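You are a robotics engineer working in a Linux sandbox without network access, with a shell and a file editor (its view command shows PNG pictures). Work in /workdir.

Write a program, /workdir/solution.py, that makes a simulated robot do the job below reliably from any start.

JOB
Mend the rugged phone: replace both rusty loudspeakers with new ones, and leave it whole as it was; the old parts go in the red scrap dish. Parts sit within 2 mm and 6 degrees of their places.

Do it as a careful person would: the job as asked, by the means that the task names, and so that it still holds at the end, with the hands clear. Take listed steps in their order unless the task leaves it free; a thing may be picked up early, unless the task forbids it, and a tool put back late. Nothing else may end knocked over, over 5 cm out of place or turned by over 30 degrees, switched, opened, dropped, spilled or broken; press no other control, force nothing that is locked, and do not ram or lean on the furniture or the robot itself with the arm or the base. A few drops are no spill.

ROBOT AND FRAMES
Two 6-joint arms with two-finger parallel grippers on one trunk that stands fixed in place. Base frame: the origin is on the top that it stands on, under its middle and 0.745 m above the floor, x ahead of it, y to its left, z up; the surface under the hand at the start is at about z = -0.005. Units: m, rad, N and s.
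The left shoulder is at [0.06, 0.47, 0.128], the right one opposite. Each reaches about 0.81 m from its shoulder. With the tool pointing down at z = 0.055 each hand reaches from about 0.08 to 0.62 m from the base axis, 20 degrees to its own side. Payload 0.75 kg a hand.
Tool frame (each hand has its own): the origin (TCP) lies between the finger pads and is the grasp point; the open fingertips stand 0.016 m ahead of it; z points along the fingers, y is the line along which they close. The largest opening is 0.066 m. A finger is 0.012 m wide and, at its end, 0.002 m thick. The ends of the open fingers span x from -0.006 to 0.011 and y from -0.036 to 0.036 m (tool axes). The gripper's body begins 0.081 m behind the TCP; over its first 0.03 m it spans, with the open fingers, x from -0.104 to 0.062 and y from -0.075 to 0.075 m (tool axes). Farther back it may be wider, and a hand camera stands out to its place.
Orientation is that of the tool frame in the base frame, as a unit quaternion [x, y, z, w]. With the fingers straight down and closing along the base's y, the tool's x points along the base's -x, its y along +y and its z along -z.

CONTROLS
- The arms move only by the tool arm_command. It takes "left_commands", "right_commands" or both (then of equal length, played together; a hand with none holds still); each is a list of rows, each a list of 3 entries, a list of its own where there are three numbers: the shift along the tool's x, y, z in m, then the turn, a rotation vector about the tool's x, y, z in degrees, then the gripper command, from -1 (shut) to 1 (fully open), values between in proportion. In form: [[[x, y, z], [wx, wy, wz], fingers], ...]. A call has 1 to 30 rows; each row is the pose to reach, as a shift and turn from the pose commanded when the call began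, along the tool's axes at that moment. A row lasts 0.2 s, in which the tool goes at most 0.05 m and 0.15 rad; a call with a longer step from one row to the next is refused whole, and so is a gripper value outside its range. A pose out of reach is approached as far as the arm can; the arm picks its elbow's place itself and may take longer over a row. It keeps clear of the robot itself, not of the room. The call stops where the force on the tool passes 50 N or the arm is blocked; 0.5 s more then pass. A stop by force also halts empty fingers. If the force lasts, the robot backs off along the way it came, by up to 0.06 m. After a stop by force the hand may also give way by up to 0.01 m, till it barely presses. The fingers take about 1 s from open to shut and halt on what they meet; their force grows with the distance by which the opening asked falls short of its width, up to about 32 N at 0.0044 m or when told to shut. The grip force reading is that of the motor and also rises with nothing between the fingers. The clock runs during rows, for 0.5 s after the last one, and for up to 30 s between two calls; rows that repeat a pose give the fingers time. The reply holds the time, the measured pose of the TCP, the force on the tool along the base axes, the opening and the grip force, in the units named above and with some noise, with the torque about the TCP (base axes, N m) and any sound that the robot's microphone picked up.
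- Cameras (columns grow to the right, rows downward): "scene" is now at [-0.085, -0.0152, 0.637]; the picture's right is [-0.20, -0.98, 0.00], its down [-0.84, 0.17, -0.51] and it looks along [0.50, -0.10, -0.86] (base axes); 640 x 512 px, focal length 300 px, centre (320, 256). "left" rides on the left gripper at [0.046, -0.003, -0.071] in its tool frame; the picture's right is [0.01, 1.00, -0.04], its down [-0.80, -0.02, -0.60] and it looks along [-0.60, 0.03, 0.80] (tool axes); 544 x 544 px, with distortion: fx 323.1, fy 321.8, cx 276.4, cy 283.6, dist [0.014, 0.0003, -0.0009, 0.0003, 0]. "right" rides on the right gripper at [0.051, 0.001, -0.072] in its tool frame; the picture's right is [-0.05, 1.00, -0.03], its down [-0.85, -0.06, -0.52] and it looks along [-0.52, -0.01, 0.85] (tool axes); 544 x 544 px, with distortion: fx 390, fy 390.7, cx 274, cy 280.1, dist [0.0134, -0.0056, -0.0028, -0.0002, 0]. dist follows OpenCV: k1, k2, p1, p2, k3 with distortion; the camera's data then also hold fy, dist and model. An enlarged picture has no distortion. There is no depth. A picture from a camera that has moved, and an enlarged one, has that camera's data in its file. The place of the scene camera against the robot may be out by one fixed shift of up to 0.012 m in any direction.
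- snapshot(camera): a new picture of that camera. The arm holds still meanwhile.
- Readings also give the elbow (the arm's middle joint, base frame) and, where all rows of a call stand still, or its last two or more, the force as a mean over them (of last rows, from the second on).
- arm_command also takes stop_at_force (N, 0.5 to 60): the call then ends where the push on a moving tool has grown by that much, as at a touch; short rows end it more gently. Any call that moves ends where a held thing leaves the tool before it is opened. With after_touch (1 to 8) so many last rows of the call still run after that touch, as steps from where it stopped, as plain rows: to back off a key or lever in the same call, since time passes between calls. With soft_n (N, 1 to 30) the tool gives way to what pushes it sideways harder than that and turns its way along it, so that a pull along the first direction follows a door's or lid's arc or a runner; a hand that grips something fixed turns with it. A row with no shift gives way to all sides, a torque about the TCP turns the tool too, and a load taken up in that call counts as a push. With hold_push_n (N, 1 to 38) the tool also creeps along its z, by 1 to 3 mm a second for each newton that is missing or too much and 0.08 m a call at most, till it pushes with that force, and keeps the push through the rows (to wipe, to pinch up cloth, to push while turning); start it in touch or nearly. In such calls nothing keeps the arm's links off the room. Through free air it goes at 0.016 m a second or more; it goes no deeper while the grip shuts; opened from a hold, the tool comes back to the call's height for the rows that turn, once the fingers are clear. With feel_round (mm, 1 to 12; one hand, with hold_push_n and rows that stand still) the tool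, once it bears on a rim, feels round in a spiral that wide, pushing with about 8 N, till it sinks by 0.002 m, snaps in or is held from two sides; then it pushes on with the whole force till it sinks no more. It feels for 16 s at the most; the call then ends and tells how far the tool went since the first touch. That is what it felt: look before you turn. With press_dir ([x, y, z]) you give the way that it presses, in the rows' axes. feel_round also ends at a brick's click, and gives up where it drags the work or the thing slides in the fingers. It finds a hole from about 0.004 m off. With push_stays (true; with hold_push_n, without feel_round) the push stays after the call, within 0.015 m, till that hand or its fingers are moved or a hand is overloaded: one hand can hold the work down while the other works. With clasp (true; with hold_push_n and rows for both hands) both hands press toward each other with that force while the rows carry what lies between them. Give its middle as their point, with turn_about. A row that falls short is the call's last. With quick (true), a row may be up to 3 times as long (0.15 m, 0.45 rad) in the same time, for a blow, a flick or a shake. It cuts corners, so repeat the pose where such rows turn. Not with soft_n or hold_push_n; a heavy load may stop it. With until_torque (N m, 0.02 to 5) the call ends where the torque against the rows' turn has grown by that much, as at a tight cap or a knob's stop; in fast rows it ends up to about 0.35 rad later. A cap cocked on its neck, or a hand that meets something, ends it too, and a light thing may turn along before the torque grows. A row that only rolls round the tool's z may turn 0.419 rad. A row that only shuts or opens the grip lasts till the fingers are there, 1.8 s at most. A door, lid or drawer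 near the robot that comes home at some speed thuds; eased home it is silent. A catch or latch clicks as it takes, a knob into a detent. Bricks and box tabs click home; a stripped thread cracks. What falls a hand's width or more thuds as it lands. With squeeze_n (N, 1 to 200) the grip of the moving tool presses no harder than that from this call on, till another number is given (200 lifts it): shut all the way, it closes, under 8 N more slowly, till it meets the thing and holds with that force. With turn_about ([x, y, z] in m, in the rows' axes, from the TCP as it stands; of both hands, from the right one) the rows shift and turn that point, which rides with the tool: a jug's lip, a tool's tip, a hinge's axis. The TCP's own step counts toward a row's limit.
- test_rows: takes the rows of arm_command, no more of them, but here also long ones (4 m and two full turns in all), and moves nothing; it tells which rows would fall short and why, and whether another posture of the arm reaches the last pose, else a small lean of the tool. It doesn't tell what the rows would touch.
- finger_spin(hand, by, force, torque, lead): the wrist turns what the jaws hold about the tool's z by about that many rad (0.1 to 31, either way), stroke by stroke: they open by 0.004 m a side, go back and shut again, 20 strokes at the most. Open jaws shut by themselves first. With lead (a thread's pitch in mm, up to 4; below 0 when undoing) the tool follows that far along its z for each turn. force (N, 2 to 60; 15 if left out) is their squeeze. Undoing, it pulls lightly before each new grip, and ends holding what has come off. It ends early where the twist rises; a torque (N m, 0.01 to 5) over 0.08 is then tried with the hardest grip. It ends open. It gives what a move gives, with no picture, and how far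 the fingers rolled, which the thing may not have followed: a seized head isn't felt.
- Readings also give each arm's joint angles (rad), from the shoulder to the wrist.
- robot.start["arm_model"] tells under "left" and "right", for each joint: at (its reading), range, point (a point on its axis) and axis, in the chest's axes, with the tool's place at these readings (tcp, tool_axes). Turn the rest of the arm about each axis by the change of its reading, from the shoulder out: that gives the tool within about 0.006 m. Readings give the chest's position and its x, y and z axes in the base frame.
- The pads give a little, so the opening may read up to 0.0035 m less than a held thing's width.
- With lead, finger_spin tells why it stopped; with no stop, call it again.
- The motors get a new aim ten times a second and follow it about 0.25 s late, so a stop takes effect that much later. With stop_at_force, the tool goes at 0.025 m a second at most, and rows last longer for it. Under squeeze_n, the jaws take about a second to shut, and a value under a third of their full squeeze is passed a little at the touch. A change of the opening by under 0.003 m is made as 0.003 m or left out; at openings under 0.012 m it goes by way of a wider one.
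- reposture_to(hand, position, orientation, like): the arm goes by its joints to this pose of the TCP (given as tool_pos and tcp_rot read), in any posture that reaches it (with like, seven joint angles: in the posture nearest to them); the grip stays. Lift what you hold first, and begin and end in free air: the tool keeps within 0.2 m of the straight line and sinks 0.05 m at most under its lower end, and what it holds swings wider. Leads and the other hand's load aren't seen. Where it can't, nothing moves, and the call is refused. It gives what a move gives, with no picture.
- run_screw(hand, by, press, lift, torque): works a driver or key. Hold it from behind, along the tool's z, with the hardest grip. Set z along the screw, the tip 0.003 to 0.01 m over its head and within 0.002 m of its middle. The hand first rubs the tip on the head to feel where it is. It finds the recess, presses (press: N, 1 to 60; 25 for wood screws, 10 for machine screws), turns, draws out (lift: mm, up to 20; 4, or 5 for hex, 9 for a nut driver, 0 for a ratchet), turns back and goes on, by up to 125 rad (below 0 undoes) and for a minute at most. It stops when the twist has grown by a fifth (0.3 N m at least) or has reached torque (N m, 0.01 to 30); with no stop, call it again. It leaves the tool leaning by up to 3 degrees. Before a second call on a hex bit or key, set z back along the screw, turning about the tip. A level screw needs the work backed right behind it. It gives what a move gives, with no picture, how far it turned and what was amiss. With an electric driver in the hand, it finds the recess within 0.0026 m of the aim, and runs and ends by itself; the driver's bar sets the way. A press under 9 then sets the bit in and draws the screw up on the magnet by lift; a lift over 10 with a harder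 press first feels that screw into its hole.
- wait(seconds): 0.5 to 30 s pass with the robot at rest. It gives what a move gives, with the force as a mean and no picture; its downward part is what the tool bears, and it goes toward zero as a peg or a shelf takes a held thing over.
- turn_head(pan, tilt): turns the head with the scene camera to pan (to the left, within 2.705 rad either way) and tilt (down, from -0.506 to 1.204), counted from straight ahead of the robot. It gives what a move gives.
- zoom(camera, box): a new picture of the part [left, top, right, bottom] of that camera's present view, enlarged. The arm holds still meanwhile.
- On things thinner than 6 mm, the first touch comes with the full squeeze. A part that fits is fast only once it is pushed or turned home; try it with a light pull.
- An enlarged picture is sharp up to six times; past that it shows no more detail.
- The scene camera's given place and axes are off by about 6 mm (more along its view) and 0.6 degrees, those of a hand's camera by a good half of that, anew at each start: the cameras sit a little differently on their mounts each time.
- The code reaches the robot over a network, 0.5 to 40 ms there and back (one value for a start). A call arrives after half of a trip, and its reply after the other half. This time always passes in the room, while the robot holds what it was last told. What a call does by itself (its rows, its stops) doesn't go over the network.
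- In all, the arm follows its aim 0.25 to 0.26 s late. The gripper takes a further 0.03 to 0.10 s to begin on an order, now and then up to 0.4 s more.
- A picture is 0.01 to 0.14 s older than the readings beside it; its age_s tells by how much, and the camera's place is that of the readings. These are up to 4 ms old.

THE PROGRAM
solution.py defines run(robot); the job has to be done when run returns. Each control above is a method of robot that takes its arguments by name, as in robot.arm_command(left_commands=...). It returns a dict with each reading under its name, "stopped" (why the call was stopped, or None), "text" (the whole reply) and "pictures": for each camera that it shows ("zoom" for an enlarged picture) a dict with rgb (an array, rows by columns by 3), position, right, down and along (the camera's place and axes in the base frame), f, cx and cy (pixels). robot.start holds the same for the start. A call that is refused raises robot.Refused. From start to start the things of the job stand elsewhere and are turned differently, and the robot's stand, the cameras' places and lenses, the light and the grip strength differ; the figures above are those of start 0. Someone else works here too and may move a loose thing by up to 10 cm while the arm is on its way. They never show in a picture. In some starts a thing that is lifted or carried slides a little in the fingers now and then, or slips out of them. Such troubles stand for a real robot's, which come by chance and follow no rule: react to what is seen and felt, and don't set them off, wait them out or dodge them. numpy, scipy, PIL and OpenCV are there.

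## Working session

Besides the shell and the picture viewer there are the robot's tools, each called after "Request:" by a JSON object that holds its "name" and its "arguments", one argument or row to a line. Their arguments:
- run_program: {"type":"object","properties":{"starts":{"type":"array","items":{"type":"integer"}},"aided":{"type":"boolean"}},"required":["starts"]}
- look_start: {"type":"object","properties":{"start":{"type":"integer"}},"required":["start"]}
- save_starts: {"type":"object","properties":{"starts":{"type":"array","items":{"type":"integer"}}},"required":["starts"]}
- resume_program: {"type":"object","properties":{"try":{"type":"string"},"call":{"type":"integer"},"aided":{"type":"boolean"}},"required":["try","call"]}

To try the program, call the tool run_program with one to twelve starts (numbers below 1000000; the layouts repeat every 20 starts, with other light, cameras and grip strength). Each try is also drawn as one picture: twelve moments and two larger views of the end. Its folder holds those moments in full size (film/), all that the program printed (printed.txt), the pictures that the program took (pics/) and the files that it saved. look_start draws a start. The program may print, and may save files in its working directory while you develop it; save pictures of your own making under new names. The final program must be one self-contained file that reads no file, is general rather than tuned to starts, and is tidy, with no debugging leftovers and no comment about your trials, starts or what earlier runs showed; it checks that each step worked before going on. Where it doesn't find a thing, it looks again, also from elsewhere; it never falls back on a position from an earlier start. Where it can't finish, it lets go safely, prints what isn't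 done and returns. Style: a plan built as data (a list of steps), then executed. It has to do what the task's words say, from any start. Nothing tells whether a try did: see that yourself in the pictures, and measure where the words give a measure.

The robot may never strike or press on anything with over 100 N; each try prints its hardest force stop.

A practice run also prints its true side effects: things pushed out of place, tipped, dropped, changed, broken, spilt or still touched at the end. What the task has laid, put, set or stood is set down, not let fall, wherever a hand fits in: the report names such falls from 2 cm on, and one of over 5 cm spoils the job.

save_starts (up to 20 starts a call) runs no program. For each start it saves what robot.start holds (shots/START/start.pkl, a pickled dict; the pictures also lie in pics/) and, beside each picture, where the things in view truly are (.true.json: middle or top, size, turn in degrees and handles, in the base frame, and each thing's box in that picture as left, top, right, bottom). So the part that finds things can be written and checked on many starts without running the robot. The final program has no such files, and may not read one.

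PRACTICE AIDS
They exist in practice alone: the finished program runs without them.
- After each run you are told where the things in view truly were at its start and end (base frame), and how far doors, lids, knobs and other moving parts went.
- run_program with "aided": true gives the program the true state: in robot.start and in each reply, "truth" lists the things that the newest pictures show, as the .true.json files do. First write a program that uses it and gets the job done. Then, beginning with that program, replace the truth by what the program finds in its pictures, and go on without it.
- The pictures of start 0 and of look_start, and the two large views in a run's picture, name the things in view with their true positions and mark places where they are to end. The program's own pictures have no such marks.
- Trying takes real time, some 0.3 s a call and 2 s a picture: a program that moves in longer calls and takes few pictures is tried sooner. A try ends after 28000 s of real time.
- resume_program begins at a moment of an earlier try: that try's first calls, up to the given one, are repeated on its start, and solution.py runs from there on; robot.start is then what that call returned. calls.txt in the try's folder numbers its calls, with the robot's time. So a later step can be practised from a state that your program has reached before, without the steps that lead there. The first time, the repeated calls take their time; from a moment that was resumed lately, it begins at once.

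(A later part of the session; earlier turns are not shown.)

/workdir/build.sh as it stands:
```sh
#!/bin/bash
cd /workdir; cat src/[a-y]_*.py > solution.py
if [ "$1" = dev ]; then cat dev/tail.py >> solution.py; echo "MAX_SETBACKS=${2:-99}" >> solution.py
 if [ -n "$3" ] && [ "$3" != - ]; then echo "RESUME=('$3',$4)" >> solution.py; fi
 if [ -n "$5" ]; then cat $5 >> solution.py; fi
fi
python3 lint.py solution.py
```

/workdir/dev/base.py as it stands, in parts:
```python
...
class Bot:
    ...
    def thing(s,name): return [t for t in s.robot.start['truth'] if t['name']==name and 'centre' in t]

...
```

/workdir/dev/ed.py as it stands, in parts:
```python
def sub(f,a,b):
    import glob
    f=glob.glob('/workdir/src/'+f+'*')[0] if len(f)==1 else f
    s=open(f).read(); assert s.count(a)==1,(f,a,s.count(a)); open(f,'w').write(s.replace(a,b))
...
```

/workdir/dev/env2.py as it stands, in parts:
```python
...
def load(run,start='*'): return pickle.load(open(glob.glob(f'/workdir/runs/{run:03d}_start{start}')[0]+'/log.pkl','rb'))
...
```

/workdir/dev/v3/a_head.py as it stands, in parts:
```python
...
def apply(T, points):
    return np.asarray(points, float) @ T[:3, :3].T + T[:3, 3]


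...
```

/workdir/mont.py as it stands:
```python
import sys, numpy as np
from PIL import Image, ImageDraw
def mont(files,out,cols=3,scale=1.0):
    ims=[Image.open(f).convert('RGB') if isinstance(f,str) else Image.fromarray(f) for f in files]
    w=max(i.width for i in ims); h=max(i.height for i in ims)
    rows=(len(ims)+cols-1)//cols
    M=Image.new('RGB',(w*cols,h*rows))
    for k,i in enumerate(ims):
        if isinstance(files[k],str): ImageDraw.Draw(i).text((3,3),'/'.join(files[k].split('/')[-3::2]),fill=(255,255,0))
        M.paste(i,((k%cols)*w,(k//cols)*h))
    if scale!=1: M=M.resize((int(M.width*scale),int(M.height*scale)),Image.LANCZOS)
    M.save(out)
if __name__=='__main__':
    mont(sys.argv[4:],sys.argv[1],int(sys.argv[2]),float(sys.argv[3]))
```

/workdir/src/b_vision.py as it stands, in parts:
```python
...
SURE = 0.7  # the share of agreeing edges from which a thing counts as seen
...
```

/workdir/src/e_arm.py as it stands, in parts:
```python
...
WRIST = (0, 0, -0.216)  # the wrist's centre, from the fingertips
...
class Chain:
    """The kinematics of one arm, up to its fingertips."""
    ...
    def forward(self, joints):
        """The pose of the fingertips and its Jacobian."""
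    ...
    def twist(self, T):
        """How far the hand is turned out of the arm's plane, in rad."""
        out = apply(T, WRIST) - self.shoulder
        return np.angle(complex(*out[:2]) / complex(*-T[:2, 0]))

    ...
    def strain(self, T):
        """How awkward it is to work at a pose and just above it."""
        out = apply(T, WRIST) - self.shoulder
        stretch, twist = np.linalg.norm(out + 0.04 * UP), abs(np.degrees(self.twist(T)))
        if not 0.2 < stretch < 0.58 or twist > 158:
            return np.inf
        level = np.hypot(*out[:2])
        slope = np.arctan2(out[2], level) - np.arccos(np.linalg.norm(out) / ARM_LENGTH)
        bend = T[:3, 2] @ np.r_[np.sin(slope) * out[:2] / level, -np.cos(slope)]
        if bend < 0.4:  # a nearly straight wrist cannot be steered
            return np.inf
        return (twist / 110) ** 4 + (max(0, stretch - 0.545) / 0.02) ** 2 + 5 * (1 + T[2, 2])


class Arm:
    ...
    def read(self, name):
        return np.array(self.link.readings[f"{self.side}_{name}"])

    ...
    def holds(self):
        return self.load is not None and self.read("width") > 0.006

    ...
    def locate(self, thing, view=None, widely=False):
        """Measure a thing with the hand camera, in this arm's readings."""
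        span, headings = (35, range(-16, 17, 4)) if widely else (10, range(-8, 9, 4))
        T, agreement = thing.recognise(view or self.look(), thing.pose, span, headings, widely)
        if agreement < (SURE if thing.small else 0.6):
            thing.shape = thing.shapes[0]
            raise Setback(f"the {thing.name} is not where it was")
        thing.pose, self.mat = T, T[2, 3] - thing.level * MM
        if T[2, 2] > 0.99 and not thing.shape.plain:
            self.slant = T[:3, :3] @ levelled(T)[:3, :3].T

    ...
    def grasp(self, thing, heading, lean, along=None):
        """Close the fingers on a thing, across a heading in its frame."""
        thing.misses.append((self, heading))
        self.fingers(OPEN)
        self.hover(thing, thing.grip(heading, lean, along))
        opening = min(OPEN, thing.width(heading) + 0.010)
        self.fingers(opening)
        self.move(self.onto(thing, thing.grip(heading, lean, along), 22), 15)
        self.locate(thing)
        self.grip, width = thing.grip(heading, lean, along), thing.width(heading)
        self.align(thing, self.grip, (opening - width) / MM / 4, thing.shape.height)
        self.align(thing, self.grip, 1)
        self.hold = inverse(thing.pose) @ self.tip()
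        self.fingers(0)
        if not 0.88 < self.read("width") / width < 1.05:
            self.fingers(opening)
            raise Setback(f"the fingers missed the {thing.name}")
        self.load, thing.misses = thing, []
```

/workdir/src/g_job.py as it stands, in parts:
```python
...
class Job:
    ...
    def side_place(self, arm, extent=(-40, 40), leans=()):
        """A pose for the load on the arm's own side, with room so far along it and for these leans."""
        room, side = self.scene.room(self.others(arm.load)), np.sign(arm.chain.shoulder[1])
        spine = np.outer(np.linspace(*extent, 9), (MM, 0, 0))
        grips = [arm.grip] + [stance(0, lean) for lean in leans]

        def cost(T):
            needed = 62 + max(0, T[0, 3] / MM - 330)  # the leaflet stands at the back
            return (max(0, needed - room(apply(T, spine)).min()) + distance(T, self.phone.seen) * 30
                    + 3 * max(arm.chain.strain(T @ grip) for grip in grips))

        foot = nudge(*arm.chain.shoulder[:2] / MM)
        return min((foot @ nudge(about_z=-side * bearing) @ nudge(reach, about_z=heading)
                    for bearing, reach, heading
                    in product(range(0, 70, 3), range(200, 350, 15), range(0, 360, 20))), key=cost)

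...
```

```bash
cd /workdir && ./build.sh dev 8 && cat dev/env2.py && ls runs | tail -5 && cat > tmp/q.py <<'E'
exec(open('/workdir/dev/env2.py').read())
import pickle
S=pickle.load(open('/workdir/runs/041_start28/states.pkl','rb'))['start']
ch=Chain(S['arm_model']['right'],S['chest position'])
q=np.array([1.6,-0.13,2.70,-0.93,1.08,2.445])
T=ch.forward(q)[0]; out=apply(T,WRIST)-ch.shoulder
print(T, out, np.linalg.norm(out), ch.strain(T), np.degrees(ch.twist(T)), ch.limits)
E
python3 tmp/q.py; W=150 ./tr 41 37 'turn_face' | grep -v '^[0-9]* c[0-9]' | head -120
```

```text
import sys,glob,json,pickle,os,time; sys.path[:0]=['/workdir']
for f in sorted(glob.glob('/workdir/src/[a-y]_*.py')): exec(compile(open(f).read(),f,'exec'))
from mont import mont
np.set_printoptions(precision=2,suppress=True,linewidth=200)
def load(run,start='*'): return pickle.load(open(glob.glob(f'/workdir/runs/{run:03d}_start{start}')[0]+'/log.pkl','rb'))
def pic(L,i):
    p=list(L[i][2]['pictures'].values())[0]
    return p if 'rgb' in p else {**p,'rgb':cv2.imdecode(p['jpg'],1)[...,::-1].copy()}
def meas(run,start='*'): return pickle.load(open(glob.glob(f'/workdir/runs/{run:03d}_start{start}')[0]+'/meas.pkl','rb'))
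def mview(L,m):
    v=view(L,m['idx']); v.pose=m['cam']; v.clear=np.unpackbits(m['clear']).reshape(v.clear.shape); t=mthing(m['shape']); t.scale=m['scale']; return v,t
def view(L,i):
    v=View(pic(L,i)); v.rgb=pic(L,i)['rgb']; return v
if os.path.exists('/workdir/tmp/a.png'): os.remove('/workdir/tmp/a.png')
def lastr(L,i):
    while 'left_tool_pos' not in L[i][2]: i-=1
    return L[i][2]
def truths(r,name): return [pose(turn(UP*np.radians(t['yaw'])),t['centre'][:2]+t['foot_top_z'][:1]) for t in r['truth'] if t['name']==name and 'centre' in t]
def overlay(v,T,E,k=2,crop=None,col=(0,255,0)):
    im=cv2.resize((255*(v.rgb/255.)**.7).astype(np.uint8),None,fx=k,fy=k,interpolation=cv2.INTER_CUBIC)
    uv,n,off,c=v.trace(T,E,2); sh=v.shows(uv)
    for p,o,cc in zip((uv[sh]+.5)*k-.5,off[sh],c[sh]):
        cv2.circle(im,(int(p[0]*8),int(p[1]*8)),10,col if abs(o)<1 and cc>4 else (255,0,255),-1,cv2.LINE_AA,3)
    if crop:
        c=np.clip(((uv[sh].min(0)+uv[sh].max(0))/2*k).astype(int)-crop//2,0,None) if sh.any() else (0,0); im=im[c[1]:c[1]+crop,c[0]:c[0]+crop]
    return np.ascontiguousarray(im)
OPEN_PHONE=PHONE
def mthing(n):
    k=int(n[-1]) if n[-1].isdigit() else 0; n=n.rstrip('0123')
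    t=Thing('x',globals()[n],*{'NEW':toppled(BLACK,NOT_BLUE),'RUSTY':toppled(RUST,BROWN)}.get(n,[])); t.shape=t.shapes[k]; return t
040_start37
040_start42
041_start28
041_start37
041_start42
[[-0.68  0.19  0.71  0.21]
 [ 0.1   0.98 -0.17 -0.32]
 [-0.73 -0.04 -0.68  0.03]
 [ 0.    0.    0.    1.  ]] [-0.01  0.18  0.05] 0.18972319061823184 2.296139863760706 100.67522944072286 [[-3.05  3.05]
 [-1.82  1.22]
 [ 0.03  3.11]
 [-3.05  3.05]
 [-1.83  2.2 ]
 [-3.05  3.05]]
474 - turn_face_up right
474 - lay_down right 
482 lower 26.5/2 24.3/2 22.1/3 22.1/9 21.9/15
490 m297 scene NEW 0.25 [0.8 2.1 3.9 -0.2 -9.5 -3. ]
490 m298 scene NEW1 0.88 [13.5 5.5 38.4 2.8 -7.3 -2.6]
490 m299 scene NEW2 0.6 [-51.3 34. -55.3 0.1 0 -0.7]
495 m300 right NEW 0.28 [-1.7 -9.3 27. -8.9 7.4 -2.8]
495 m301 right NEW1 1.0 [12.4 -15.5 4.9 -0.8 6.9 2.4]
495 m302 right NEW2 0.0 [0.5 -0.2 -1.3 0 -0.3 6.9]
495 - pick_up right new loudspeaker 0 -35
499 m303 right NEW 0.33 [3.4 -12.8 17.8 -30.6 -23.5 18.7]
499 m304 right NEW1 1.0 [8.3 -13.9 0.1 3.1 3.6 2.4]
499 m305 right NEW2 0.0 [1.8 -0.3 -1. 0 0 -2.5]
502 m306 right NEW1 1.0 [-0.1 -0.2 1.3 -0.9 -1.3 0.2]
504 settle 1 [0.6 -1. -0.6] [0 -0.1 -0.1]
505 m307 right NEW1 1.0 [-0.2 -0.3 0 -0.4 -1.1 0 ]
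518 settle 12 [1. -0.5 -0.1] [-0.1 -0.6 0.3]
521 m308 right NEW1 1.0 [0.4 -0.3 0.5 -0.1 -0.6 -0.1]
522 settle 1 [0.8 -0.6 0.6] [-0.1 -0.1 -0.2]
523 m309 right NEW1 1.0 [-0.3 0.2 -0.2 -0.2 -0.3 0.1]
524 grasp w 0.0281 of 29.2 hold [0.9 0.2 -0.4 1.1 -0.2 0.8] head 0 lean -35 q [ 1.2 0.1 2.4 -0.9 0.8 -1. ]
536 lower 37.1/1 36.0/3 34.2/2 32.0/2 29.5/2 28.1/1 25.8/1 24.9/6 24.8/9
544 m310 scene NEW 0.51 [-8.5 25. 1. 12.8 -29.2 -14.6]
544 m311 scene NEW1 0.31 [-6.8 20.5 15.3 15.8 -29.1 -17.8]
544 m312 scene NEW2 0.9 [-12. 21.4 8.3 -0.3 -1.1 0.1]
549 m313 right NEW 0.55 [0.7 -15.1 15.1 -6.8 44.1 -7. ]
549 m314 right NEW1 0.79 [7.3 -16.6 4.6 -4.6 41.7 -4.3]
549 m315 right NEW2 0.85 [12.8 -16.8 -3.6 -0.4 -0.3 0.5]
549 - pick_up right new loudspeaker 0 -8
553 m316 right NEW 0.49 [4.9 -16.4 9.9 -8.9 17.7 -4.9]
553 m317 right NEW1 0.25 [7.6 -16.8 3.9 -7.9 -17.3 -2.9]
553 m318 right NEW2 0.51 [9.2 -16.2 1.3 0.4 -0.6 10.8]
553 SETBACK the new loudspeaker is not where it was
555 == fit_speaker 2
560 m319 scene PHONE 0.93 [-1.2 -10.4 17.3 0.3 -0.7 -0.1]
561 m320 scene NEW 0.96 [0.2 -16.3 26.1 -1.4 -0.4 -0.1]
562 m321 scene NEW 0.58 [20.9 -4.1 21.6 20.3 -21.6 -19.9]
565 m326 scene NEW 0.49 [17.6 -1.5 1.3 13. -29.7 -17. ]
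567 m330 scene NEW 0.48 [14.5 -3.4 11.1 4.5 -35.9 -8.7]
574 m355 scene NEW 0.44 [-3.4 2.7 1.1 3.7 -17.6 -5.7]
574 m356 scene NEW1 0.69 [43.2 -19.9 64.6 6.8 -29.9 -10 ]
574 m357 scene NEW2 0.97 [3.5 -1. 5.5 0.2 -0.6 -1.9]
574 seat_error [-1.3 -0.4 0 0 0 0 ]
574 seat_error [67.5 0.4 0 0 0 180 ]
574 - pick_up right new loudspeaker 180 8
577 m358 right NEW 0.45 [13.4 -16.2 6.4 -0.3 -42.1 1.8]
577 m359 right NEW1 0.56 [15.1 -16.2 8. -0.8 -40.8 2. ]
577 m360 right NEW2 0.7 [10.6 -16.2 1.3 0 -0.2 1.1]
577 SETBACK the new loudspeaker is not where it was
579 == fit_speaker 2
582 m361 scene PHONE 0.93 [-1.1 -10.4 17.3 0.3 -0.7 0 ]
583 m362 scene NEW 0.96 [0.2 -16.4 26.1 -1.4 -0.4 0 ]
584 m363 scene NEW 0.58 [17.7 -2.9 16.8 19.7 -21.3 -19.3]
587 m368 scene NEW 0.49 [11.6 -2.1 6.5 4.6 -37.2 -8.6]
589 m372 scene NEW 0.44 [8.9 -2.2 10.4 6.6 -5.4 -7.1]
596 m397 scene NEW 0.55 [-1.4 3.6 -1. 5.8 -39.1 -10.6]
596 m398 scene NEW1 0.73 [41.4 -19. 61.6 6.9 -29.5 -10.2]
596 m399 scene NEW2 0.92 [14.4 -7.3 22.5 0 0.3 -1.9]
596 seat_error [-1.3 -0.4 0 0 0 0 ]
596 seat_error [67.5 0.4 0 0 0 -180 ]
596 - pick_up right new loudspeaker 270 16
599 m400 right NEW 0.48 [12.5 -21.6 2.5 -5. -26.5 2.1]
599 m401 right NEW1 0.33 [10.1 -47.8 -55.2 31.4 0.7 5.9]
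599 m402 right NEW2 0.87 [11.8 -20.8 -1.6 0.6 0.3 0.9]
602 m403 right NEW2 1.0 [-2. 2.8 1.2 0 0 -0.5]
604 settle 1 [0.5 -0.2 0.7] [-0.3 0.1 0.3]
605 m404 right NEW2 1.0 [0.3 -0.1 0.1 0 0 0.3]
607 settle 1 [0 -0.3 0.4] [-0.3 0 0.2]
608 m405 right NEW2 0.82 [-0.4 -0.2 0.7 0 0 -0.1]
610 SETBACK the fingers missed the new loudspeaker
612 == fit_speaker 2
616 m406 scene PHONE 0.93 [-1.1 -10.3 17.1 0.3 -0.6 0.1]
617 m407 scene NEW 0.96 [0.2 -16.4 26.2 -1.4 -0.3 0 ]
618 m408 scene NEW 0.49 [-13.4 22.6 0.3 6. -39. -9. ]
618 m409 scene NEW1 0.67 [30.9 0.5 64.5 6.8 -29.6 -8.4]
618 m410 scene NEW2 0.97 [-11. 19.3 2.8 0.2 -1.5 -0.9]
618 seat_error [-1.3 -0.4 0 0 0 0 ]
618 seat_error [67.5 0.4 0 0 0 180 ]
618 - pick_up right new loudspeaker 0 16
623 m411 right NEW 0.57 [1.4 -15.7 15.5 -5.6 31.1 -7.9]
623 m412 right NEW1 0.76 [8.7 -17.3 6.9 -5.3 11.8 -4. ]
623 m413 right NEW2 0.9 [14.1 -17.4 0.8 0.2 0.2 1.5]
626 m414 right NEW2 0.85 [-2.3 0.4 0.5 0.3 -0.3 0.1]
627 settle 0 [-0.2 0.5 1.8] [-0.2 0 0.1]
628 m415 right NEW2 0.9 [0.2 -0.2 0.1 0.1 0 0.1]
630 settle 1 [-0.1 -0.2 0.7] [0.2 -0.2 0 ]
631 m416 right NEW2 0.72 [-0.2 0 0.3 0.2 0.3 0.3]
632 grasp w 0.0281 of 29.2 hold [-0.3 0.2 -0.4 1.1 -0.3 0.1] head 0 lean 16 q [0.7 0.2 2.1 0.3 1.1 -2.4]
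634 - turn_face_up right
634 - lay_down right 
649 lower 38.0/3 36.4/3 34.9/2 31.5/3 30.0/2 27.3/2 25.4/2 23.9/2 21.3/3 21.1/16 21.1/17
656 m417 scene NEW 0.21 [-1.3 0.7 12.2 32.3 -25.6 15.7]
656 m418 scene NEW1 0.99 [5.9 -10.1 19.6 -1.3 5.3 -3.5]
656 m419 scene NEW2 0.83 [9.6 -10.2 15.9 -0.2 -0.1 -2.3]
660 m420 right NEW 0.28 [-15.3 10.1 -24. -5.7 0 0.7]
660 m421 right NEW1 0.0 [0 0 0 0 0 0.]
660 m422 right NEW2 0.56 [-24.9 10.1 -0.8 -0.3 -0.6 2.7]
660 SETBACK the new loudspeaker is not where it was
662 == fit_speaker 2
666 m423 scene PHONE 0.94 [-1.2 -10.5 17.4 0.3 -0.6 0 ]
667 m424 scene NEW 0.96 [0.2 -16.5 26.3 -1.4 -0.4 -0.1]
668 m425 scene NEW 0.62 [-20.1 0.4 24.6 -1.4 20.8 -0.1]
678 m454 scene NEW 0.38 [6.3 0.5 20.1 4.1 -9.6 -0.5]
678 m455 scene NEW1 0.99 [16.6 0.3 18.8 1.6 -5.2 2.4]
678 m456 scene NEW2 0.93 [9.1 -0.1 10.9 -0.2 -0.4 4. ]
678 seat_error [-1.2 -0.3 0 0 0 -0.1]
678 seat_error [67.5 0.3 0 0 0 179.9]
678 - pick_up right new loudspeaker 0 16
682 m457 right NEW 0.73 [22.2 -12.8 -3.6 -11.3 3.5 -8.4]
682 m458 right NEW1 0.67 [22.7 -11.3 4.4 -3.4 3.9 -0.6]
682 m459 right NEW2 1.0 [27. -11.1 -0.2 -0.1 0.1 3. ]
685 m460 right NEW2 0.51 [-1.1 -0.3 -0.3 0.2 -0.1 -0.2]
685 SETBACK the new loudspeaker is not where it was
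687 == fit_speaker 2
692 m461 scene PHONE 0.93 [-1.1 -10.5 17.4 0.3 -0.6 0 ]
693 m462 scene NEW 0.96 [0.2 -16.2 25.9 -1.4 -0.4 0 ]
694 m463 scene NEW 0.36 [-37.2 13.1 7.2 0.6 -18.1 -2.8]
704 m492 scene NEW 0.39 [-3.1 -0.6 10.4 0.9 -12.3 2.6]
704 m493 scene NEW1 0.92 [19. 0.2 22.1 1.4 -6.3 2.7]
704 m494 scene NEW2 0.93 [9.2 -0.2 11.8 -0.2 -0.4 4.1]
```

```bash
cd /workdir && cat ov.py dev/ed.py; python3 ov.py 41:37:318,360,405,416,422,460
```

```text
exec(open('/workdir/dev/env2.py').read())
ims=[]
for a in sys.argv[1:]:
    run,st,ks=a.split(':'); L=load(int(run),st); M=meas(int(run),st)
    for k in map(int,ks.split(',')):
        m=M[k]; v,t=mview(L,m); T=inverse(v.pose)@m['T']; sm=t.shape.half[0]<20 and v.focal[0]<500
        im=overlay(v,T,t.shape.edges(T,t.scale,True),3 if sm else 1,500 if sm else None); cv2.putText(im,f'{st}:{k}',(5,25),0,.8,(255,255,0),2); ims.append(im)
mont(ims,'tmp/a.png',3 if len(ims)!=4 else 2,.9)
def sub(f,a,b):
    import glob
    f=glob.glob('/workdir/src/'+f+'*')[0] if len(f)==1 else f
    s=open(f).read(); assert s.count(a)==1,(f,a,s.count(a)); open(f,'w').write(s.replace(a,b))
def span(f,a,b,new):
    import glob
    f=glob.glob('/workdir/src/'+f+'*')[0] if len(f)==1 else f
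    s=open(f).read(); assert s.count(a)==1,(f,a,s.count(a)); i=s.index(a); j=s.index(b,i+1) if b else len(s); open(f,'w').write(s[:i]+new+s[j:])
```

View /workdir/tmp/a.png

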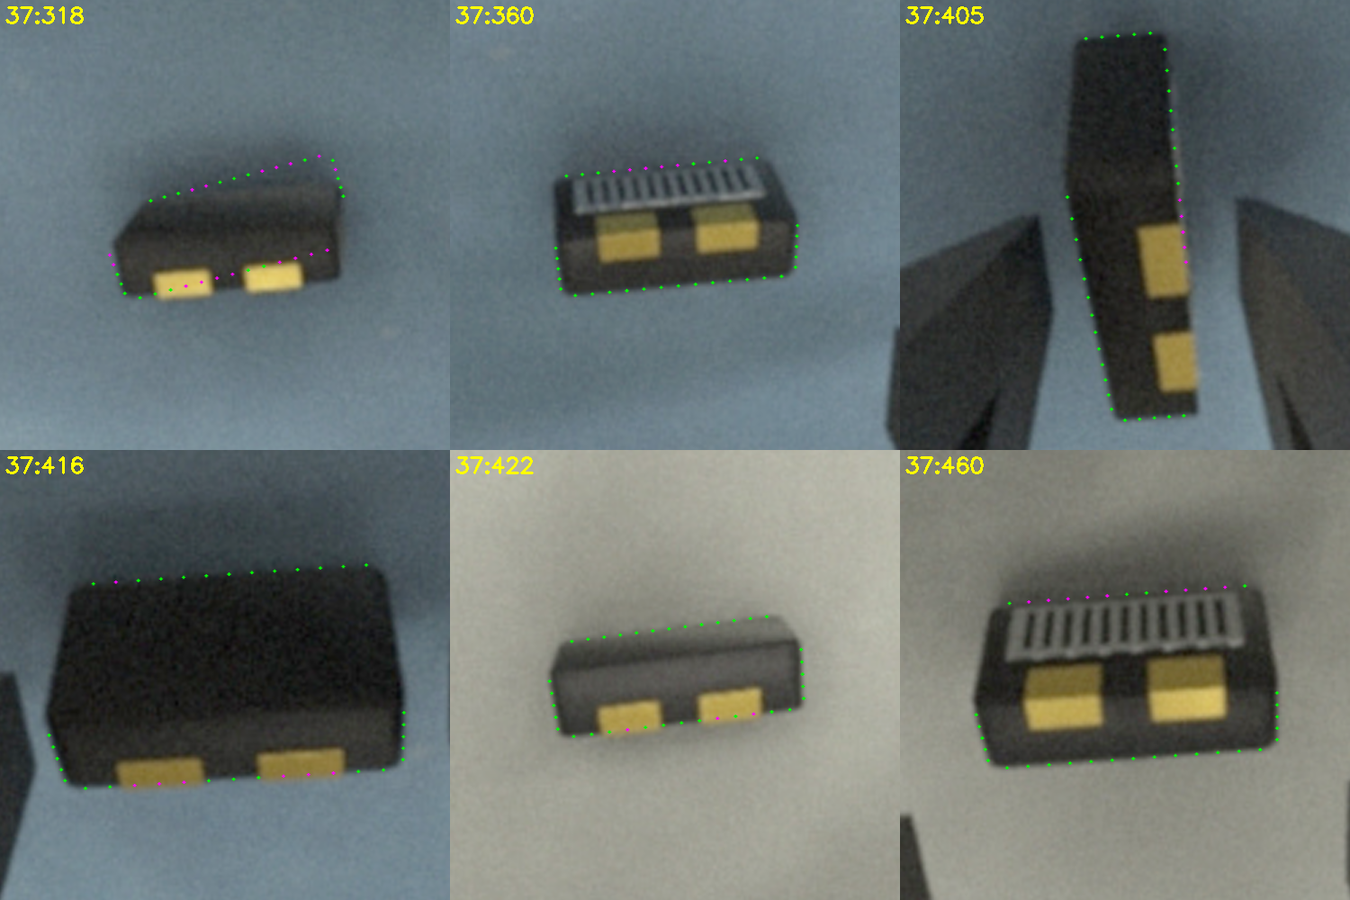

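```bash
cd /workdir && python3 - <<'E'
exec(open('dev/ed.py').read())
sub('e','''        return (twist / 110) ** 4 + (max(0, stretch - 0.545) / 0.02) ** 2 + 5 * (1 + T[2, 2])''',
'''        return (twist / 110) ** 4 + (max(0, stretch - 0.545, 0.27 - stretch) / 0.02) ** 2 + 5 * (1 + T[2, 2])''')
sub('e','''        if agreement < (SURE if thing.small else 0.6):''','''        if agreement < (SURE if thing.small else 0.6) - 0.2 * (thing.shape.plain and not widely):''')
sub('e','''        if not 0.88 < self.read("width") / width < 1.05:''','''        if not 0.92 * width - 0.002 < self.read("width") < 1.05 * width:''')
sub('e','''self.read("width") > 0.006''','''self.read("width") > 0.004''')
sub('g','range(200, 350, 15)','range(200, 380, 15)')
E
./build.sh dev 8; grep -h "grasp w" runs/03[4-7]*/trace.txt | awk '{printf "%.1f/%s ", $4*1000,$6}' | fold -w 200 | head -20
```

```text
56.2/57.6 55.1/57.2 28.1/29.6 28.1/29.6 28.1/29.6 28.1/29.6 28.1/29.6 28.1/29.6 55.1/57.2 53.6/54.8 27.0/28.3 27.0/28.3 27.0/28.3 27.0/28.3 27.0/28.3 27.0/28.3 53.6/54.6 61.4/62.9 31.0/32.3 31.0/32.3 
31.0/32.3 31.0/32.3 31.0/32.3 61.4/62.4 57.8/59.5 29.4/30.5 29.4/30.5 29.4/30.5 29.4/30.5 29.4/30.5 29.4/30.5 29.4/30.5 57.8/58.8 60.2/62.6 30.4/31.7 30.4/31.7 30.4/31.7 30.4/31.7 30.4/31.7 60.5/61.2 
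57.8/59.8 29.1/30.5 29.3/30.5 29.3/30.5 29.3/30.5 29.3/30.5 29.3/30.5 29.3/30.5 57.8/58.8 59.8/59.9 30.2/31.5 30.2/31.5 30.2/31.5 30.2/31.5 30.2/31.5 30.2/31.5 59.8/60.8 54.9/57.3 54.9/57.4 54.9/57.4 
54.9/57.4 54.9/57.4 54.9/57.4 54.9/57.4 54.9/57.4 54.9/57.4 55.1/57.2 27.8/29.1 27.8/29.1 27.8/29.1 27.8/29.1 27.8/29.1 27.8/29.1 55.1/56.1 56.9/58.2 28.9/30.0 28.9/30.0 28.9/30.0 28.9/30.0 28.9/30.0 
28.9/30.0 56.9/57.9 57.7/60.0 29.0/30.4 29.3/30.4 29.3/30.4 29.3/30.4 29.3/30.4 29.3/30.4 57.7/58.7 60.2/62.7 30.4/31.7 30.4/31.7 30.4/31.7 30.4/31.7 30.4/31.7 60.2/61.2 60.2/61.2 59.8/60.0 30.2/31.5 
30.2/31.5 30.2/31.5 30.2/31.5 30.2/31.5 59.8/60.8 56.4/57.8 28.8/29.7 28.8/29.7 28.8/29.7 28.8/29.7 28.8/29.7 28.8/29.7 56.4/57.4 55.5/57.3 28.1/29.3 28.1/29.3 28.1/29.3 28.1/29.3 28.1/29.3 28.1/29.3 
55.5/56.5 54.9/57.3 27.9/29.0 27.9/29.0 27.9/29.0 27.9/29.0 27.9/29.0 27.9/29.0 27.9/29.0 27.9/29.0 55.2/55.9 55.1/57.2 27.8/29.1 27.8/29.1 27.8/29.1 27.8/29.1 27.8/29.1 27.8/29.1 55.1/56.1 56.8/59.1 
28.8/29.9 28.8/29.9 28.8/29.9 28.8/29.9 56.8/57.8 56.8/57.8 56.8/57.8 53.5/54.9 26.9/28.2 27.1/28.2 27.1/28.2 27.1/28.2 27.1/28.2 27.1/28.2 53.5/54.5 55.4/56.2 28.1/29.1 28.1/29.1 28.1/29.1 28.1/29.1 
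28.1/29.1 55.4/56.1 59.1/61.0 30.0/31.1 30.0/31.1 30.0/31.1 30.0/31.1 30.0/31.1 30.0/31.1 30.0/31.1 59.1/60.1 53.1/54.4 53.1/54.3 27.0/28.0 27.0/28.0 27.0/28.0 27.0/28.0 27.0/28.0 53.4/54.1 53.6/55.4 
27.0/28.3 27.0/28.3 27.0/28.3 27.0/28.3 27.0/28.3 27.0/28.3 27.0/28.3 53.6/54.6 
```

Request:
{"name": "run_program", "arguments": {
  "starts": [100,101,102,103,104,105,106,107]
}}

```text
start 100: the program ran to its end; ended at 615 s after 582 calls; force stops 0; side effects: none; picture: runs/042_start100/film.png
truly, at the start (base frame, m): clamped rugged phone middle [0.229, 0.09, 0.017], turned -114.0 degrees; new loudspeaker middle [0.225, -0.119, 0.011], turned -96.0 degrees; new loudspeaker middle [0.142, -0.109, 0.011], turned -79.0 degrees; phone back cover middle [0.229, 0.09, 0.032], turned -114.0 degrees; red scrap dish top [0.138, -0.189, 0.004], turned -99.0 degrees; rugged phone leaflet middle [0.449, 0.006, 0.125], turned -88.0 degrees; red scrap dish middle [0.138, -0.189, 0.008], turned -99.0 degrees; phone job board middle [0.198, 0.017, 0.001], turned -91.0 degrees
truly, at the end (base frame, m): clamped rugged phone middle [0.229, 0.089, 0.017], turned -114.0 degrees; phone back cover middle [0.229, 0.089, 0.032], turned -114.0 degrees; rusty loudspeaker middle [0.141, -0.205, 0.008], turned 80.0 degrees; rusty loudspeaker middle [0.144, -0.169, 0.008], turned 80.0 degrees; red scrap dish top [0.138, -0.19, 0.004], turned -99.0 degrees; red scrap dish middle [0.138, -0.19, 0.008], turned -99.0 degrees
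truly, parts that move: teal mailer left inner wall turns from 90 (shut) to 0 (open) degrees: 0 at the start, 0 to 0 on the way, 0 at the end; teal mailer left lid wing turns from 90 (shut) to 0 (open) degrees: 0 at the start, 0 to 0 on the way, 0 at the end; teal mailer left back ear turns from 90 (shut) to 0 (open) degrees: 0 at the start, 0 to 0 on the way, 0 at the end; teal mailer left wall top turns from 90 (shut) to 0 (open) degrees: 0 at the start, 0 to 0 on the way, 0 at the end; teal mailer left outer wall turns from 90 (shut) to 0 (open) degrees: -0 at the start, -0 to -0 on the way, -0 at the end
Setback: stopped in row 5 (right hand): the held thing left the tool; the commanded pose is now the measured one.
Setback: the rusty loudspeaker is not where it was.
Setback: the rusty loudspeaker is not where it was.
Setback: the rusty loudspeaker is not where it was.
Setback: the rusty loudspeaker is not where it was.
Setback: the rusty loudspeaker is not where it was.
Setback: the rusty loudspeaker is not where it was.
The phone is mended.

start 101: the program ran to its end; ended at 518 s after 566 calls; force stops 0; side effects: none; picture: runs/042_start101/film.png
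truly, at the start (base frame, m): clamped rugged phone middle [0.352, 0.023, 0.02], turned -104.0 degrees; new loudspeaker middle [0.355, -0.095, 0.016], turned 86.0 degrees; new loudspeaker middle [0.278, -0.095, 0.016], turned 95.0 degrees; phone back cover middle [0.352, 0.023, 0.035], turned -104.0 degrees; red scrap dish top [0.288, -0.189, 0.008], turned -52.0 degrees; red scrap dish middle [0.288, -0.189, 0.012], turned -52.0 degrees; phone job board middle [0.321, 0.05, 0.005], turned -89.0 degrees; rugged phone leaflet middle [0.579, 0.037, 0.124], turned -87.0 degrees
truly, at the end (base frame, m): clamped rugged phone middle [0.352, 0.023, 0.02], turned -104.0 degrees; phone back cover middle [0.352, 0.023, 0.035], turned -104.0 degrees; rusty loudspeaker middle [0.273, -0.198, 0.012], turned -142.0 degrees; rusty loudspeaker middle [0.3, -0.179, 0.012], turned 39.0 degrees; red scrap dish top [0.288, -0.189, 0.008], turned -52.0 degrees; wrapped phone middle [0.367, -0.651, 0.006], turned -22.0 degrees; lead box middle [0.114, -0.659, 0.008], turned 37.0 degrees; red scrap dish middle [0.288, -0.189, 0.012], turned -52.0 degrees; teal mailer left inner wall middle [0.154, -0.734, -0.001], turned to 0.0 degrees (shut 90.0, open 0.0); teal mailer left wall top middle [0.155, -0.765, -0.001], turned to 0.0 degrees (shut 90.0, open 0.0); teal mailer left back ear middle [0.238, -0.803, -0.001], turned to 0.0 degrees (shut 90.0, open 0.0); teal mailer left outer wall middle [0.155, -0.796, -0.001], turned to -0.0 degrees (shut 90.0, open 0.0); teal mailer left lid wing middle [0.326, -0.811, -0.001], turned to 0.0 degrees (shut 90.0, open 0.0); teal mailer left front ear middle [0.072, -0.804, -0.001], turned to -0.0 degrees (shut 90.0, open 0.0); phone job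 board middle [0.322, 0.05, 0.005], turned -89.0 degrees
truly, parts that move: teal mailer left inner wall turns from 90 (shut) to 0 (open) degrees: 0 at the start, 0 to 0 on the way, 0 at the end; teal mailer left back ear turns from 90 (shut) to 0 (open) degrees: 0 at the start, 0 to 0 on the way, 0 at the end; teal mailer left outer wall turns from 90 (shut) to 0 (open) degrees: -0 at the start, -0 to -0 on the way, -0 at the end; teal mailer left lid wing turns from 90 (shut) to 0 (open) degrees: 0 at the start, 0 to 0 on the way, 0 at the end; teal mailer left front ear turns from 90 (shut) to 0 (open) degrees: -0 at the start, -0 to -0 on the way, -0 at the end; teal mailer left wall top turns from 90 (shut) to 0 (open) degrees: 0 at the start, 0 to 0 on the way, 0 at the end
Setback: the cover does not sit right.
Setback: the cover does not sit right.
The phone is mended.

start 102: the program ran to its end; ended at 427 s after 450 calls; force stops 0; side effects: none; picture: runs/042_start102/film.png
truly, at the start (base frame, m): clamped rugged phone middle [0.25, 0.103, 0.022], turned -88.0 degrees; new loudspeaker middle [0.319, -0.108, 0.017], turned -86.0 degrees; new loudspeaker middle [0.25, -0.119, 0.017], turned -77.0 degrees; phone back cover middle [0.25, 0.103, 0.038], turned -88.0 degrees; red scrap dish top [0.303, -0.205, 0.009], turned 104.0 degrees; rugged phone leaflet middle [0.521, 0.105, 0.122], turned -81.0 degrees; phone job board middle [0.269, 0.018, 0.006], turned -81.0 degrees; red scrap dish middle [0.303, -0.205, 0.013], turned 104.0 degrees
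truly, at the end (base frame, m): clamped rugged phone middle [0.25, 0.102, 0.022], turned -88.0 degrees; phone back cover middle [0.25, 0.102, 0.038], turned -87.0 degrees; rusty loudspeaker middle [0.285, -0.21, 0.014], turned -166.0 degrees; rusty loudspeaker middle [0.316, -0.202, 0.014], turned 14.0 degrees; red scrap dish top [0.303, -0.205, 0.009], turned 104.0 degrees; wrapped phone middle [0.346, -0.717, 0.008], turned 4.0 degrees; red scrap dish middle [0.303, -0.205, 0.013], turned 104.0 degrees; rugged phone leaflet middle [0.521, 0.105, 0.122], turned -81.0 degrees
truly, parts that move: teal mailer left inner wall turns from 90 (shut) to 0 (open) degrees: 0 at the start, 0 to 0 on the way, 0 at the end; teal mailer left back ear turns from 90 (shut) to 0 (open) degrees: 0 at the start, 0 to 0 on the way, 0 at the end; teal mailer left outer wall turns from 90 (shut) to 0 (open) degrees: -0 at the start, -0 to -0 on the way, -0 at the end; teal mailer left front ear turns from 90 (shut) to 0 (open) degrees: -0 at the start, -0 to -0 on the way, -0 at the end
The phone is mended.

start 103: the program ran to its end; ended at 428 s after 460 calls; force stops 0; side effects: none; picture: runs/042_start103/film.png
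truly, at the start (base frame, m): clamped rugged phone middle [0.259, 0.112, 0.018], turned -71.0 degrees; new loudspeaker middle [0.288, -0.026, 0.013], turned -81.0 degrees; new loudspeaker middle [0.221, -0.043, 0.013], turned -72.0 degrees; phone back cover middle [0.259, 0.112, 0.032], turned -71.0 degrees; red scrap dish top [0.269, -0.135, 0.007], turned -124.0 degrees; red scrap dish middle [0.269, -0.135, 0.011], turned -124.0 degrees; rugged phone leaflet middle [0.492, 0.094, 0.121], turned -82.0 degrees; phone job board middle [0.228, 0.093, 0.003], turned -76.0 degrees
truly, at the end (base frame, m): clamped rugged phone middle [0.26, 0.112, 0.018], turned -71.0 degrees; phone back cover middle [0.26, 0.112, 0.032], turned -71.0 degrees; rusty loudspeaker middle [0.284, -0.146, 0.011], turned -35.0 degrees; rusty loudspeaker middle [0.258, -0.128, 0.011], turned 146.0 degrees; red scrap dish top [0.269, -0.135, 0.007], turned -124.0 degrees; lead box middle [0.211, -0.607, 0.041], turned -76.0 degrees; wrapped phone middle [0.32, -0.647, 0.006], turned 55.0 degrees; teal mailer left inner wall middle [0.179, -0.696, -0.002], turned to 0.0 degrees (shut 90.0, open 0.0); teal mailer left back ear middle [0.271, -0.753, -0.002], turned to 0.0 degrees (shut 90.0, open 0.0); teal mailer left lid wing middle [0.358, -0.749, -0.002], turned to 0.0 degrees (shut 90.0, open 0.0); teal mailer left outer wall middle [0.187, -0.757, -0.002], turned to -0.0 degrees (shut 90.0, open 0.0); red scrap dish middle [0.269, -0.135, 0.011], turned -124.0 degrees; phone job board middle [0.228, 0.093, 0.003], turned -76.0 degrees; teal mailer lid middle [0.371, -0.853, -0.002], turned to -0.0 degrees (shut 90.0, open 0.0); rugged phone leaflet middle [0.492, 0.094, 0.121],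 turned -82.0 degrees
truly, parts that move: teal mailer left inner wall turns from 90 (shut) to 0 (open) degrees: 0 at the start, 0 to 0 on the way, 0 at the end; teal mailer left back ear turns from 90 (shut) to 0 (open) degrees: 0 at the start, 0 to 0 on the way, 0 at the end; teal mailer left lid wing turns from 90 (shut) to 0 (open) degrees: 0 at the start, 0 to 0 on the way, 0 at the end; teal mailer left outer wall turns from 90 (shut) to 0 (open) degrees: -0 at the start, -0 to -0 on the way, -0 at the end; teal mailer lid turns from 90 (shut) to 0 (open) degrees: -0 at the start, -0 to -0 on the way, -0 at the end; teal mailer left front ear turns from 90 (shut) to 0 (open) degrees: -0 at the start, -0 to -0 on the way, -0 at the end; teal mailer back wall turns from 90 (shut) to 0 (open) degrees: -0 at the start, -0 to -0 on the way, -0 at the end; teal mailer left wall top turns from 90 (shut) to 0 (open) degrees: 0 at the start, 0 to 0 on the way, 0 at the end
The phone is mended.

start 104: the program ran to its end; ended at 375 s after 394 calls; force stops 0; side effects: none; picture: runs/042_start104/film.png
truly, at the start (base frame, m): clamped rugged phone middle [0.305, 0.106, 0.023], turned -105.0 degrees; new loudspeaker middle [0.282, -0.094, 0.018], turned -102.0 degrees; new loudspeaker middle [0.204, -0.08, 0.018], turned 94.0 degrees; phone back cover middle [0.305, 0.106, 0.039], turned -105.0 degrees; red scrap dish top [0.282, -0.206, 0.01], turned 88.0 degrees; red scrap dish middle [0.282, -0.206, 0.014], turned 88.0 degrees; rugged phone leaflet middle [0.519, 0.045, 0.125], turned -98.0 degrees; phone job board middle [0.268, 0.052, 0.006], turned -97.0 degrees
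truly, at the end (base frame, m): clamped rugged phone middle [0.305, 0.106, 0.023], turned -105.0 degrees; phone back cover middle [0.305, 0.106, 0.039], turned -105.0 degrees; rusty loudspeaker middle [0.283, -0.221, 0.014], turned -92.0 degrees; rusty loudspeaker middle [0.282, -0.189, 0.014], turned 88.0 degrees; red scrap dish top [0.282, -0.205, 0.01], turned 88.0 degrees; red scrap dish middle [0.282, -0.205, 0.014], turned 88.0 degrees; phone job board middle [0.268, 0.052, 0.006], turned -97.0 degrees
truly, parts that move: teal mailer left back ear turns from 90 (shut) to 0 (open) degrees: 0 at the start, 0 to 0 on the way, 0 at the end; teal mailer left lid wing turns from 90 (shut) to 0 (open) degrees: 0 at the start, 0 to 0 on the way, 0 at the end
The phone is mended.

start 105: the program ran to its end; ended at 411 s after 443 calls; force stops 0; side effects: none; picture: runs/042_start105/film.png
truly, at the start (base frame, m): clamped rugged phone middle [0.344, 0.058, 0.018], turned -109.0 degrees; new loudspeaker middle [0.275, -0.153, 0.012], turned -111.0 degrees; new loudspeaker middle [0.207, -0.133, 0.012], turned -102.0 degrees; phone back cover middle [0.344, 0.058, 0.033], turned -109.0 degrees; red scrap dish top [0.181, -0.2, 0.005], turned -100.0 degrees; rugged phone leaflet middle [0.479, -0.221, 0.122], turned -105.0 degrees; red scrap dish middle [0.181, -0.2, 0.01], turned -100.0 degrees; phone job board middle [0.284, -0.015, 0.002], turned -106.0 degrees
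truly, at the end (base frame, m): clamped rugged phone middle [0.344, 0.058, 0.018], turned -109.0 degrees; phone back cover middle [0.344, 0.058, 0.033], turned -109.0 degrees; rusty loudspeaker middle [0.177, -0.22, 0.01], turned -100.0 degrees; rusty loudspeaker middle [0.184, -0.181, 0.01], turned 80.0 degrees; red scrap dish top [0.181, -0.2, 0.005], turned -100.0 degrees; red scrap dish middle [0.181, -0.2, 0.01], turned -100.0 degrees; rugged phone leaflet middle [0.479, -0.221, 0.122], turned -105.0 degrees
The phone is mended.

start 106: the program ran to its end; ended at 385 s after 410 calls; force stops 0; side effects: none; picture: runs/042_start106/film.png
truly, at the start (base frame, m): clamped rugged phone middle [0.266, 0.159, 0.019], turned -86.0 degrees; new loudspeaker middle [0.291, -0.11, 0.014], turned -86.0 degrees; new loudspeaker middle [0.215, -0.127, 0.014], turned 172.0 degrees; phone back cover middle [0.266, 0.159, 0.034], turned -86.0 degrees; red scrap dish top [0.289, -0.197, 0.007], turned 104.0 degrees; phone job board middle [0.239, 0.019, 0.004], turned -81.0 degrees; red scrap dish middle [0.289, -0.197, 0.011], turned 104.0 degrees; rugged phone leaflet middle [0.514, 0.113, 0.127], turned -82.0 degrees
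truly, at the end (base frame, m): clamped rugged phone middle [0.266, 0.159, 0.019], turned -86.0 degrees; phone back cover middle [0.266, 0.159, 0.034], turned -87.0 degrees; rusty loudspeaker middle [0.293, -0.216, 0.011], turned -76.0 degrees; rusty loudspeaker middle [0.288, -0.183, 0.011], turned 104.0 degrees; red scrap dish top [0.289, -0.197, 0.007], turned 104.0 degrees; lead box middle [0.196, -0.688, 0.007], turned 10.0 degrees; wrapped phone middle [0.362, -0.721, 0.006], turned 6.0 degrees; red scrap dish middle [0.289, -0.197, 0.011], turned 104.0 degrees; rugged phone leaflet middle [0.514, 0.113, 0.127], turned -82.0 degrees
truly, parts that move: teal mailer left lid wing turns from 90 (shut) to 0 (open) degrees: 0 at the start, 0 to 0 on the way, 0 at the end; teal mailer left back ear turns from 90 (shut) to 0 (open) degrees: 0 at the start, 0 to 0 on the way, 0 at the end; teal mailer left outer wall turns from 90 (shut) to 0 (open) degrees: -0 at the start, -0 to -0 on the way, -0 at the end; teal mailer left front ear turns from 90 (shut) to 0 (open) degrees: -0 at the start, -0 to -0 on the way, -0 at the end; teal mailer left inner wall turns from 90 (shut) to 0 (open) degrees: 0 at the start, 0 to 0 on the way, 0 at the end
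The phone is mended.

start 107: the program ran to its end; ended at 441 s after 474 calls; force stops 0; side effects: none; picture: runs/042_start107/film.png
truly, at the start (base frame, m): clamped rugged phone middle [0.357, 0.058, 0.019], turned -98.0 degrees; new loudspeaker middle [0.342, -0.122, 0.015], turned 92.0 degrees; new loudspeaker middle [0.267, -0.126, 0.015], turned 97.0 degrees; phone back cover middle [0.357, 0.058, 0.034], turned -98.0 degrees; red scrap dish top [0.32, -0.227, 0.008], turned 178.0 degrees; red scrap dish middle [0.32, -0.227, 0.012], turned 178.0 degrees; phone job board middle [0.303, 0.017, 0.004], turned -87.0 degrees; rugged phone leaflet middle [0.563, 0.072, 0.125], turned -84.0 degrees
truly, at the end (base frame, m): clamped rugged phone middle [0.357, 0.059, 0.019], turned -98.0 degrees; phone back cover middle [0.357, 0.059, 0.034], turned -98.0 degrees; rusty loudspeaker middle [0.322, -0.245, 0.011], turned -92.0 degrees; rusty loudspeaker middle [0.323, -0.214, 0.011], turned 87.0 degrees; red scrap dish top [0.321, -0.227, 0.008], turned 178.0 degrees; lead box middle [0.155, -0.671, 0.007], turned 6.0 degrees; red scrap dish middle [0.321, -0.227, 0.012], turned 178.0 degrees; wrapped phone middle [0.343, -0.748, 0.005], turned 16.0 degrees
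truly, parts that move: teal mailer left inner wall turns from 90 (shut) to 0 (open) degrees: 0 at the start, 0 to 0 on the way, 0 at the end; teal mailer left outer wall turns from 90 (shut) to 0 (open) degrees: -0 at the start, -0 to -0 on the way, -0 at the end; teal mailer left back ear turns from 90 (shut) to 0 (open) degrees: 0 at the start, 0 to 0 on the way, 0 at the end; teal mailer left lid wing turns from 90 (shut) to 0 (open) degrees: 0 at the start, 0 to 0 on the way, 0 at the end; teal mailer left front ear turns from 90 (shut) to 0 (open) degrees: -0 at the start, -0 to -0 on the way, -0 at the end; teal mailer left wall top turns from 90 (shut) to 0 (open) degrees: 0 at the start, 0 to 0 on the way, 0 at the end
Setback: stopped in row 5 (right hand): the held thing left the tool; the commanded pose is now the measured one.
The phone is mended.
```

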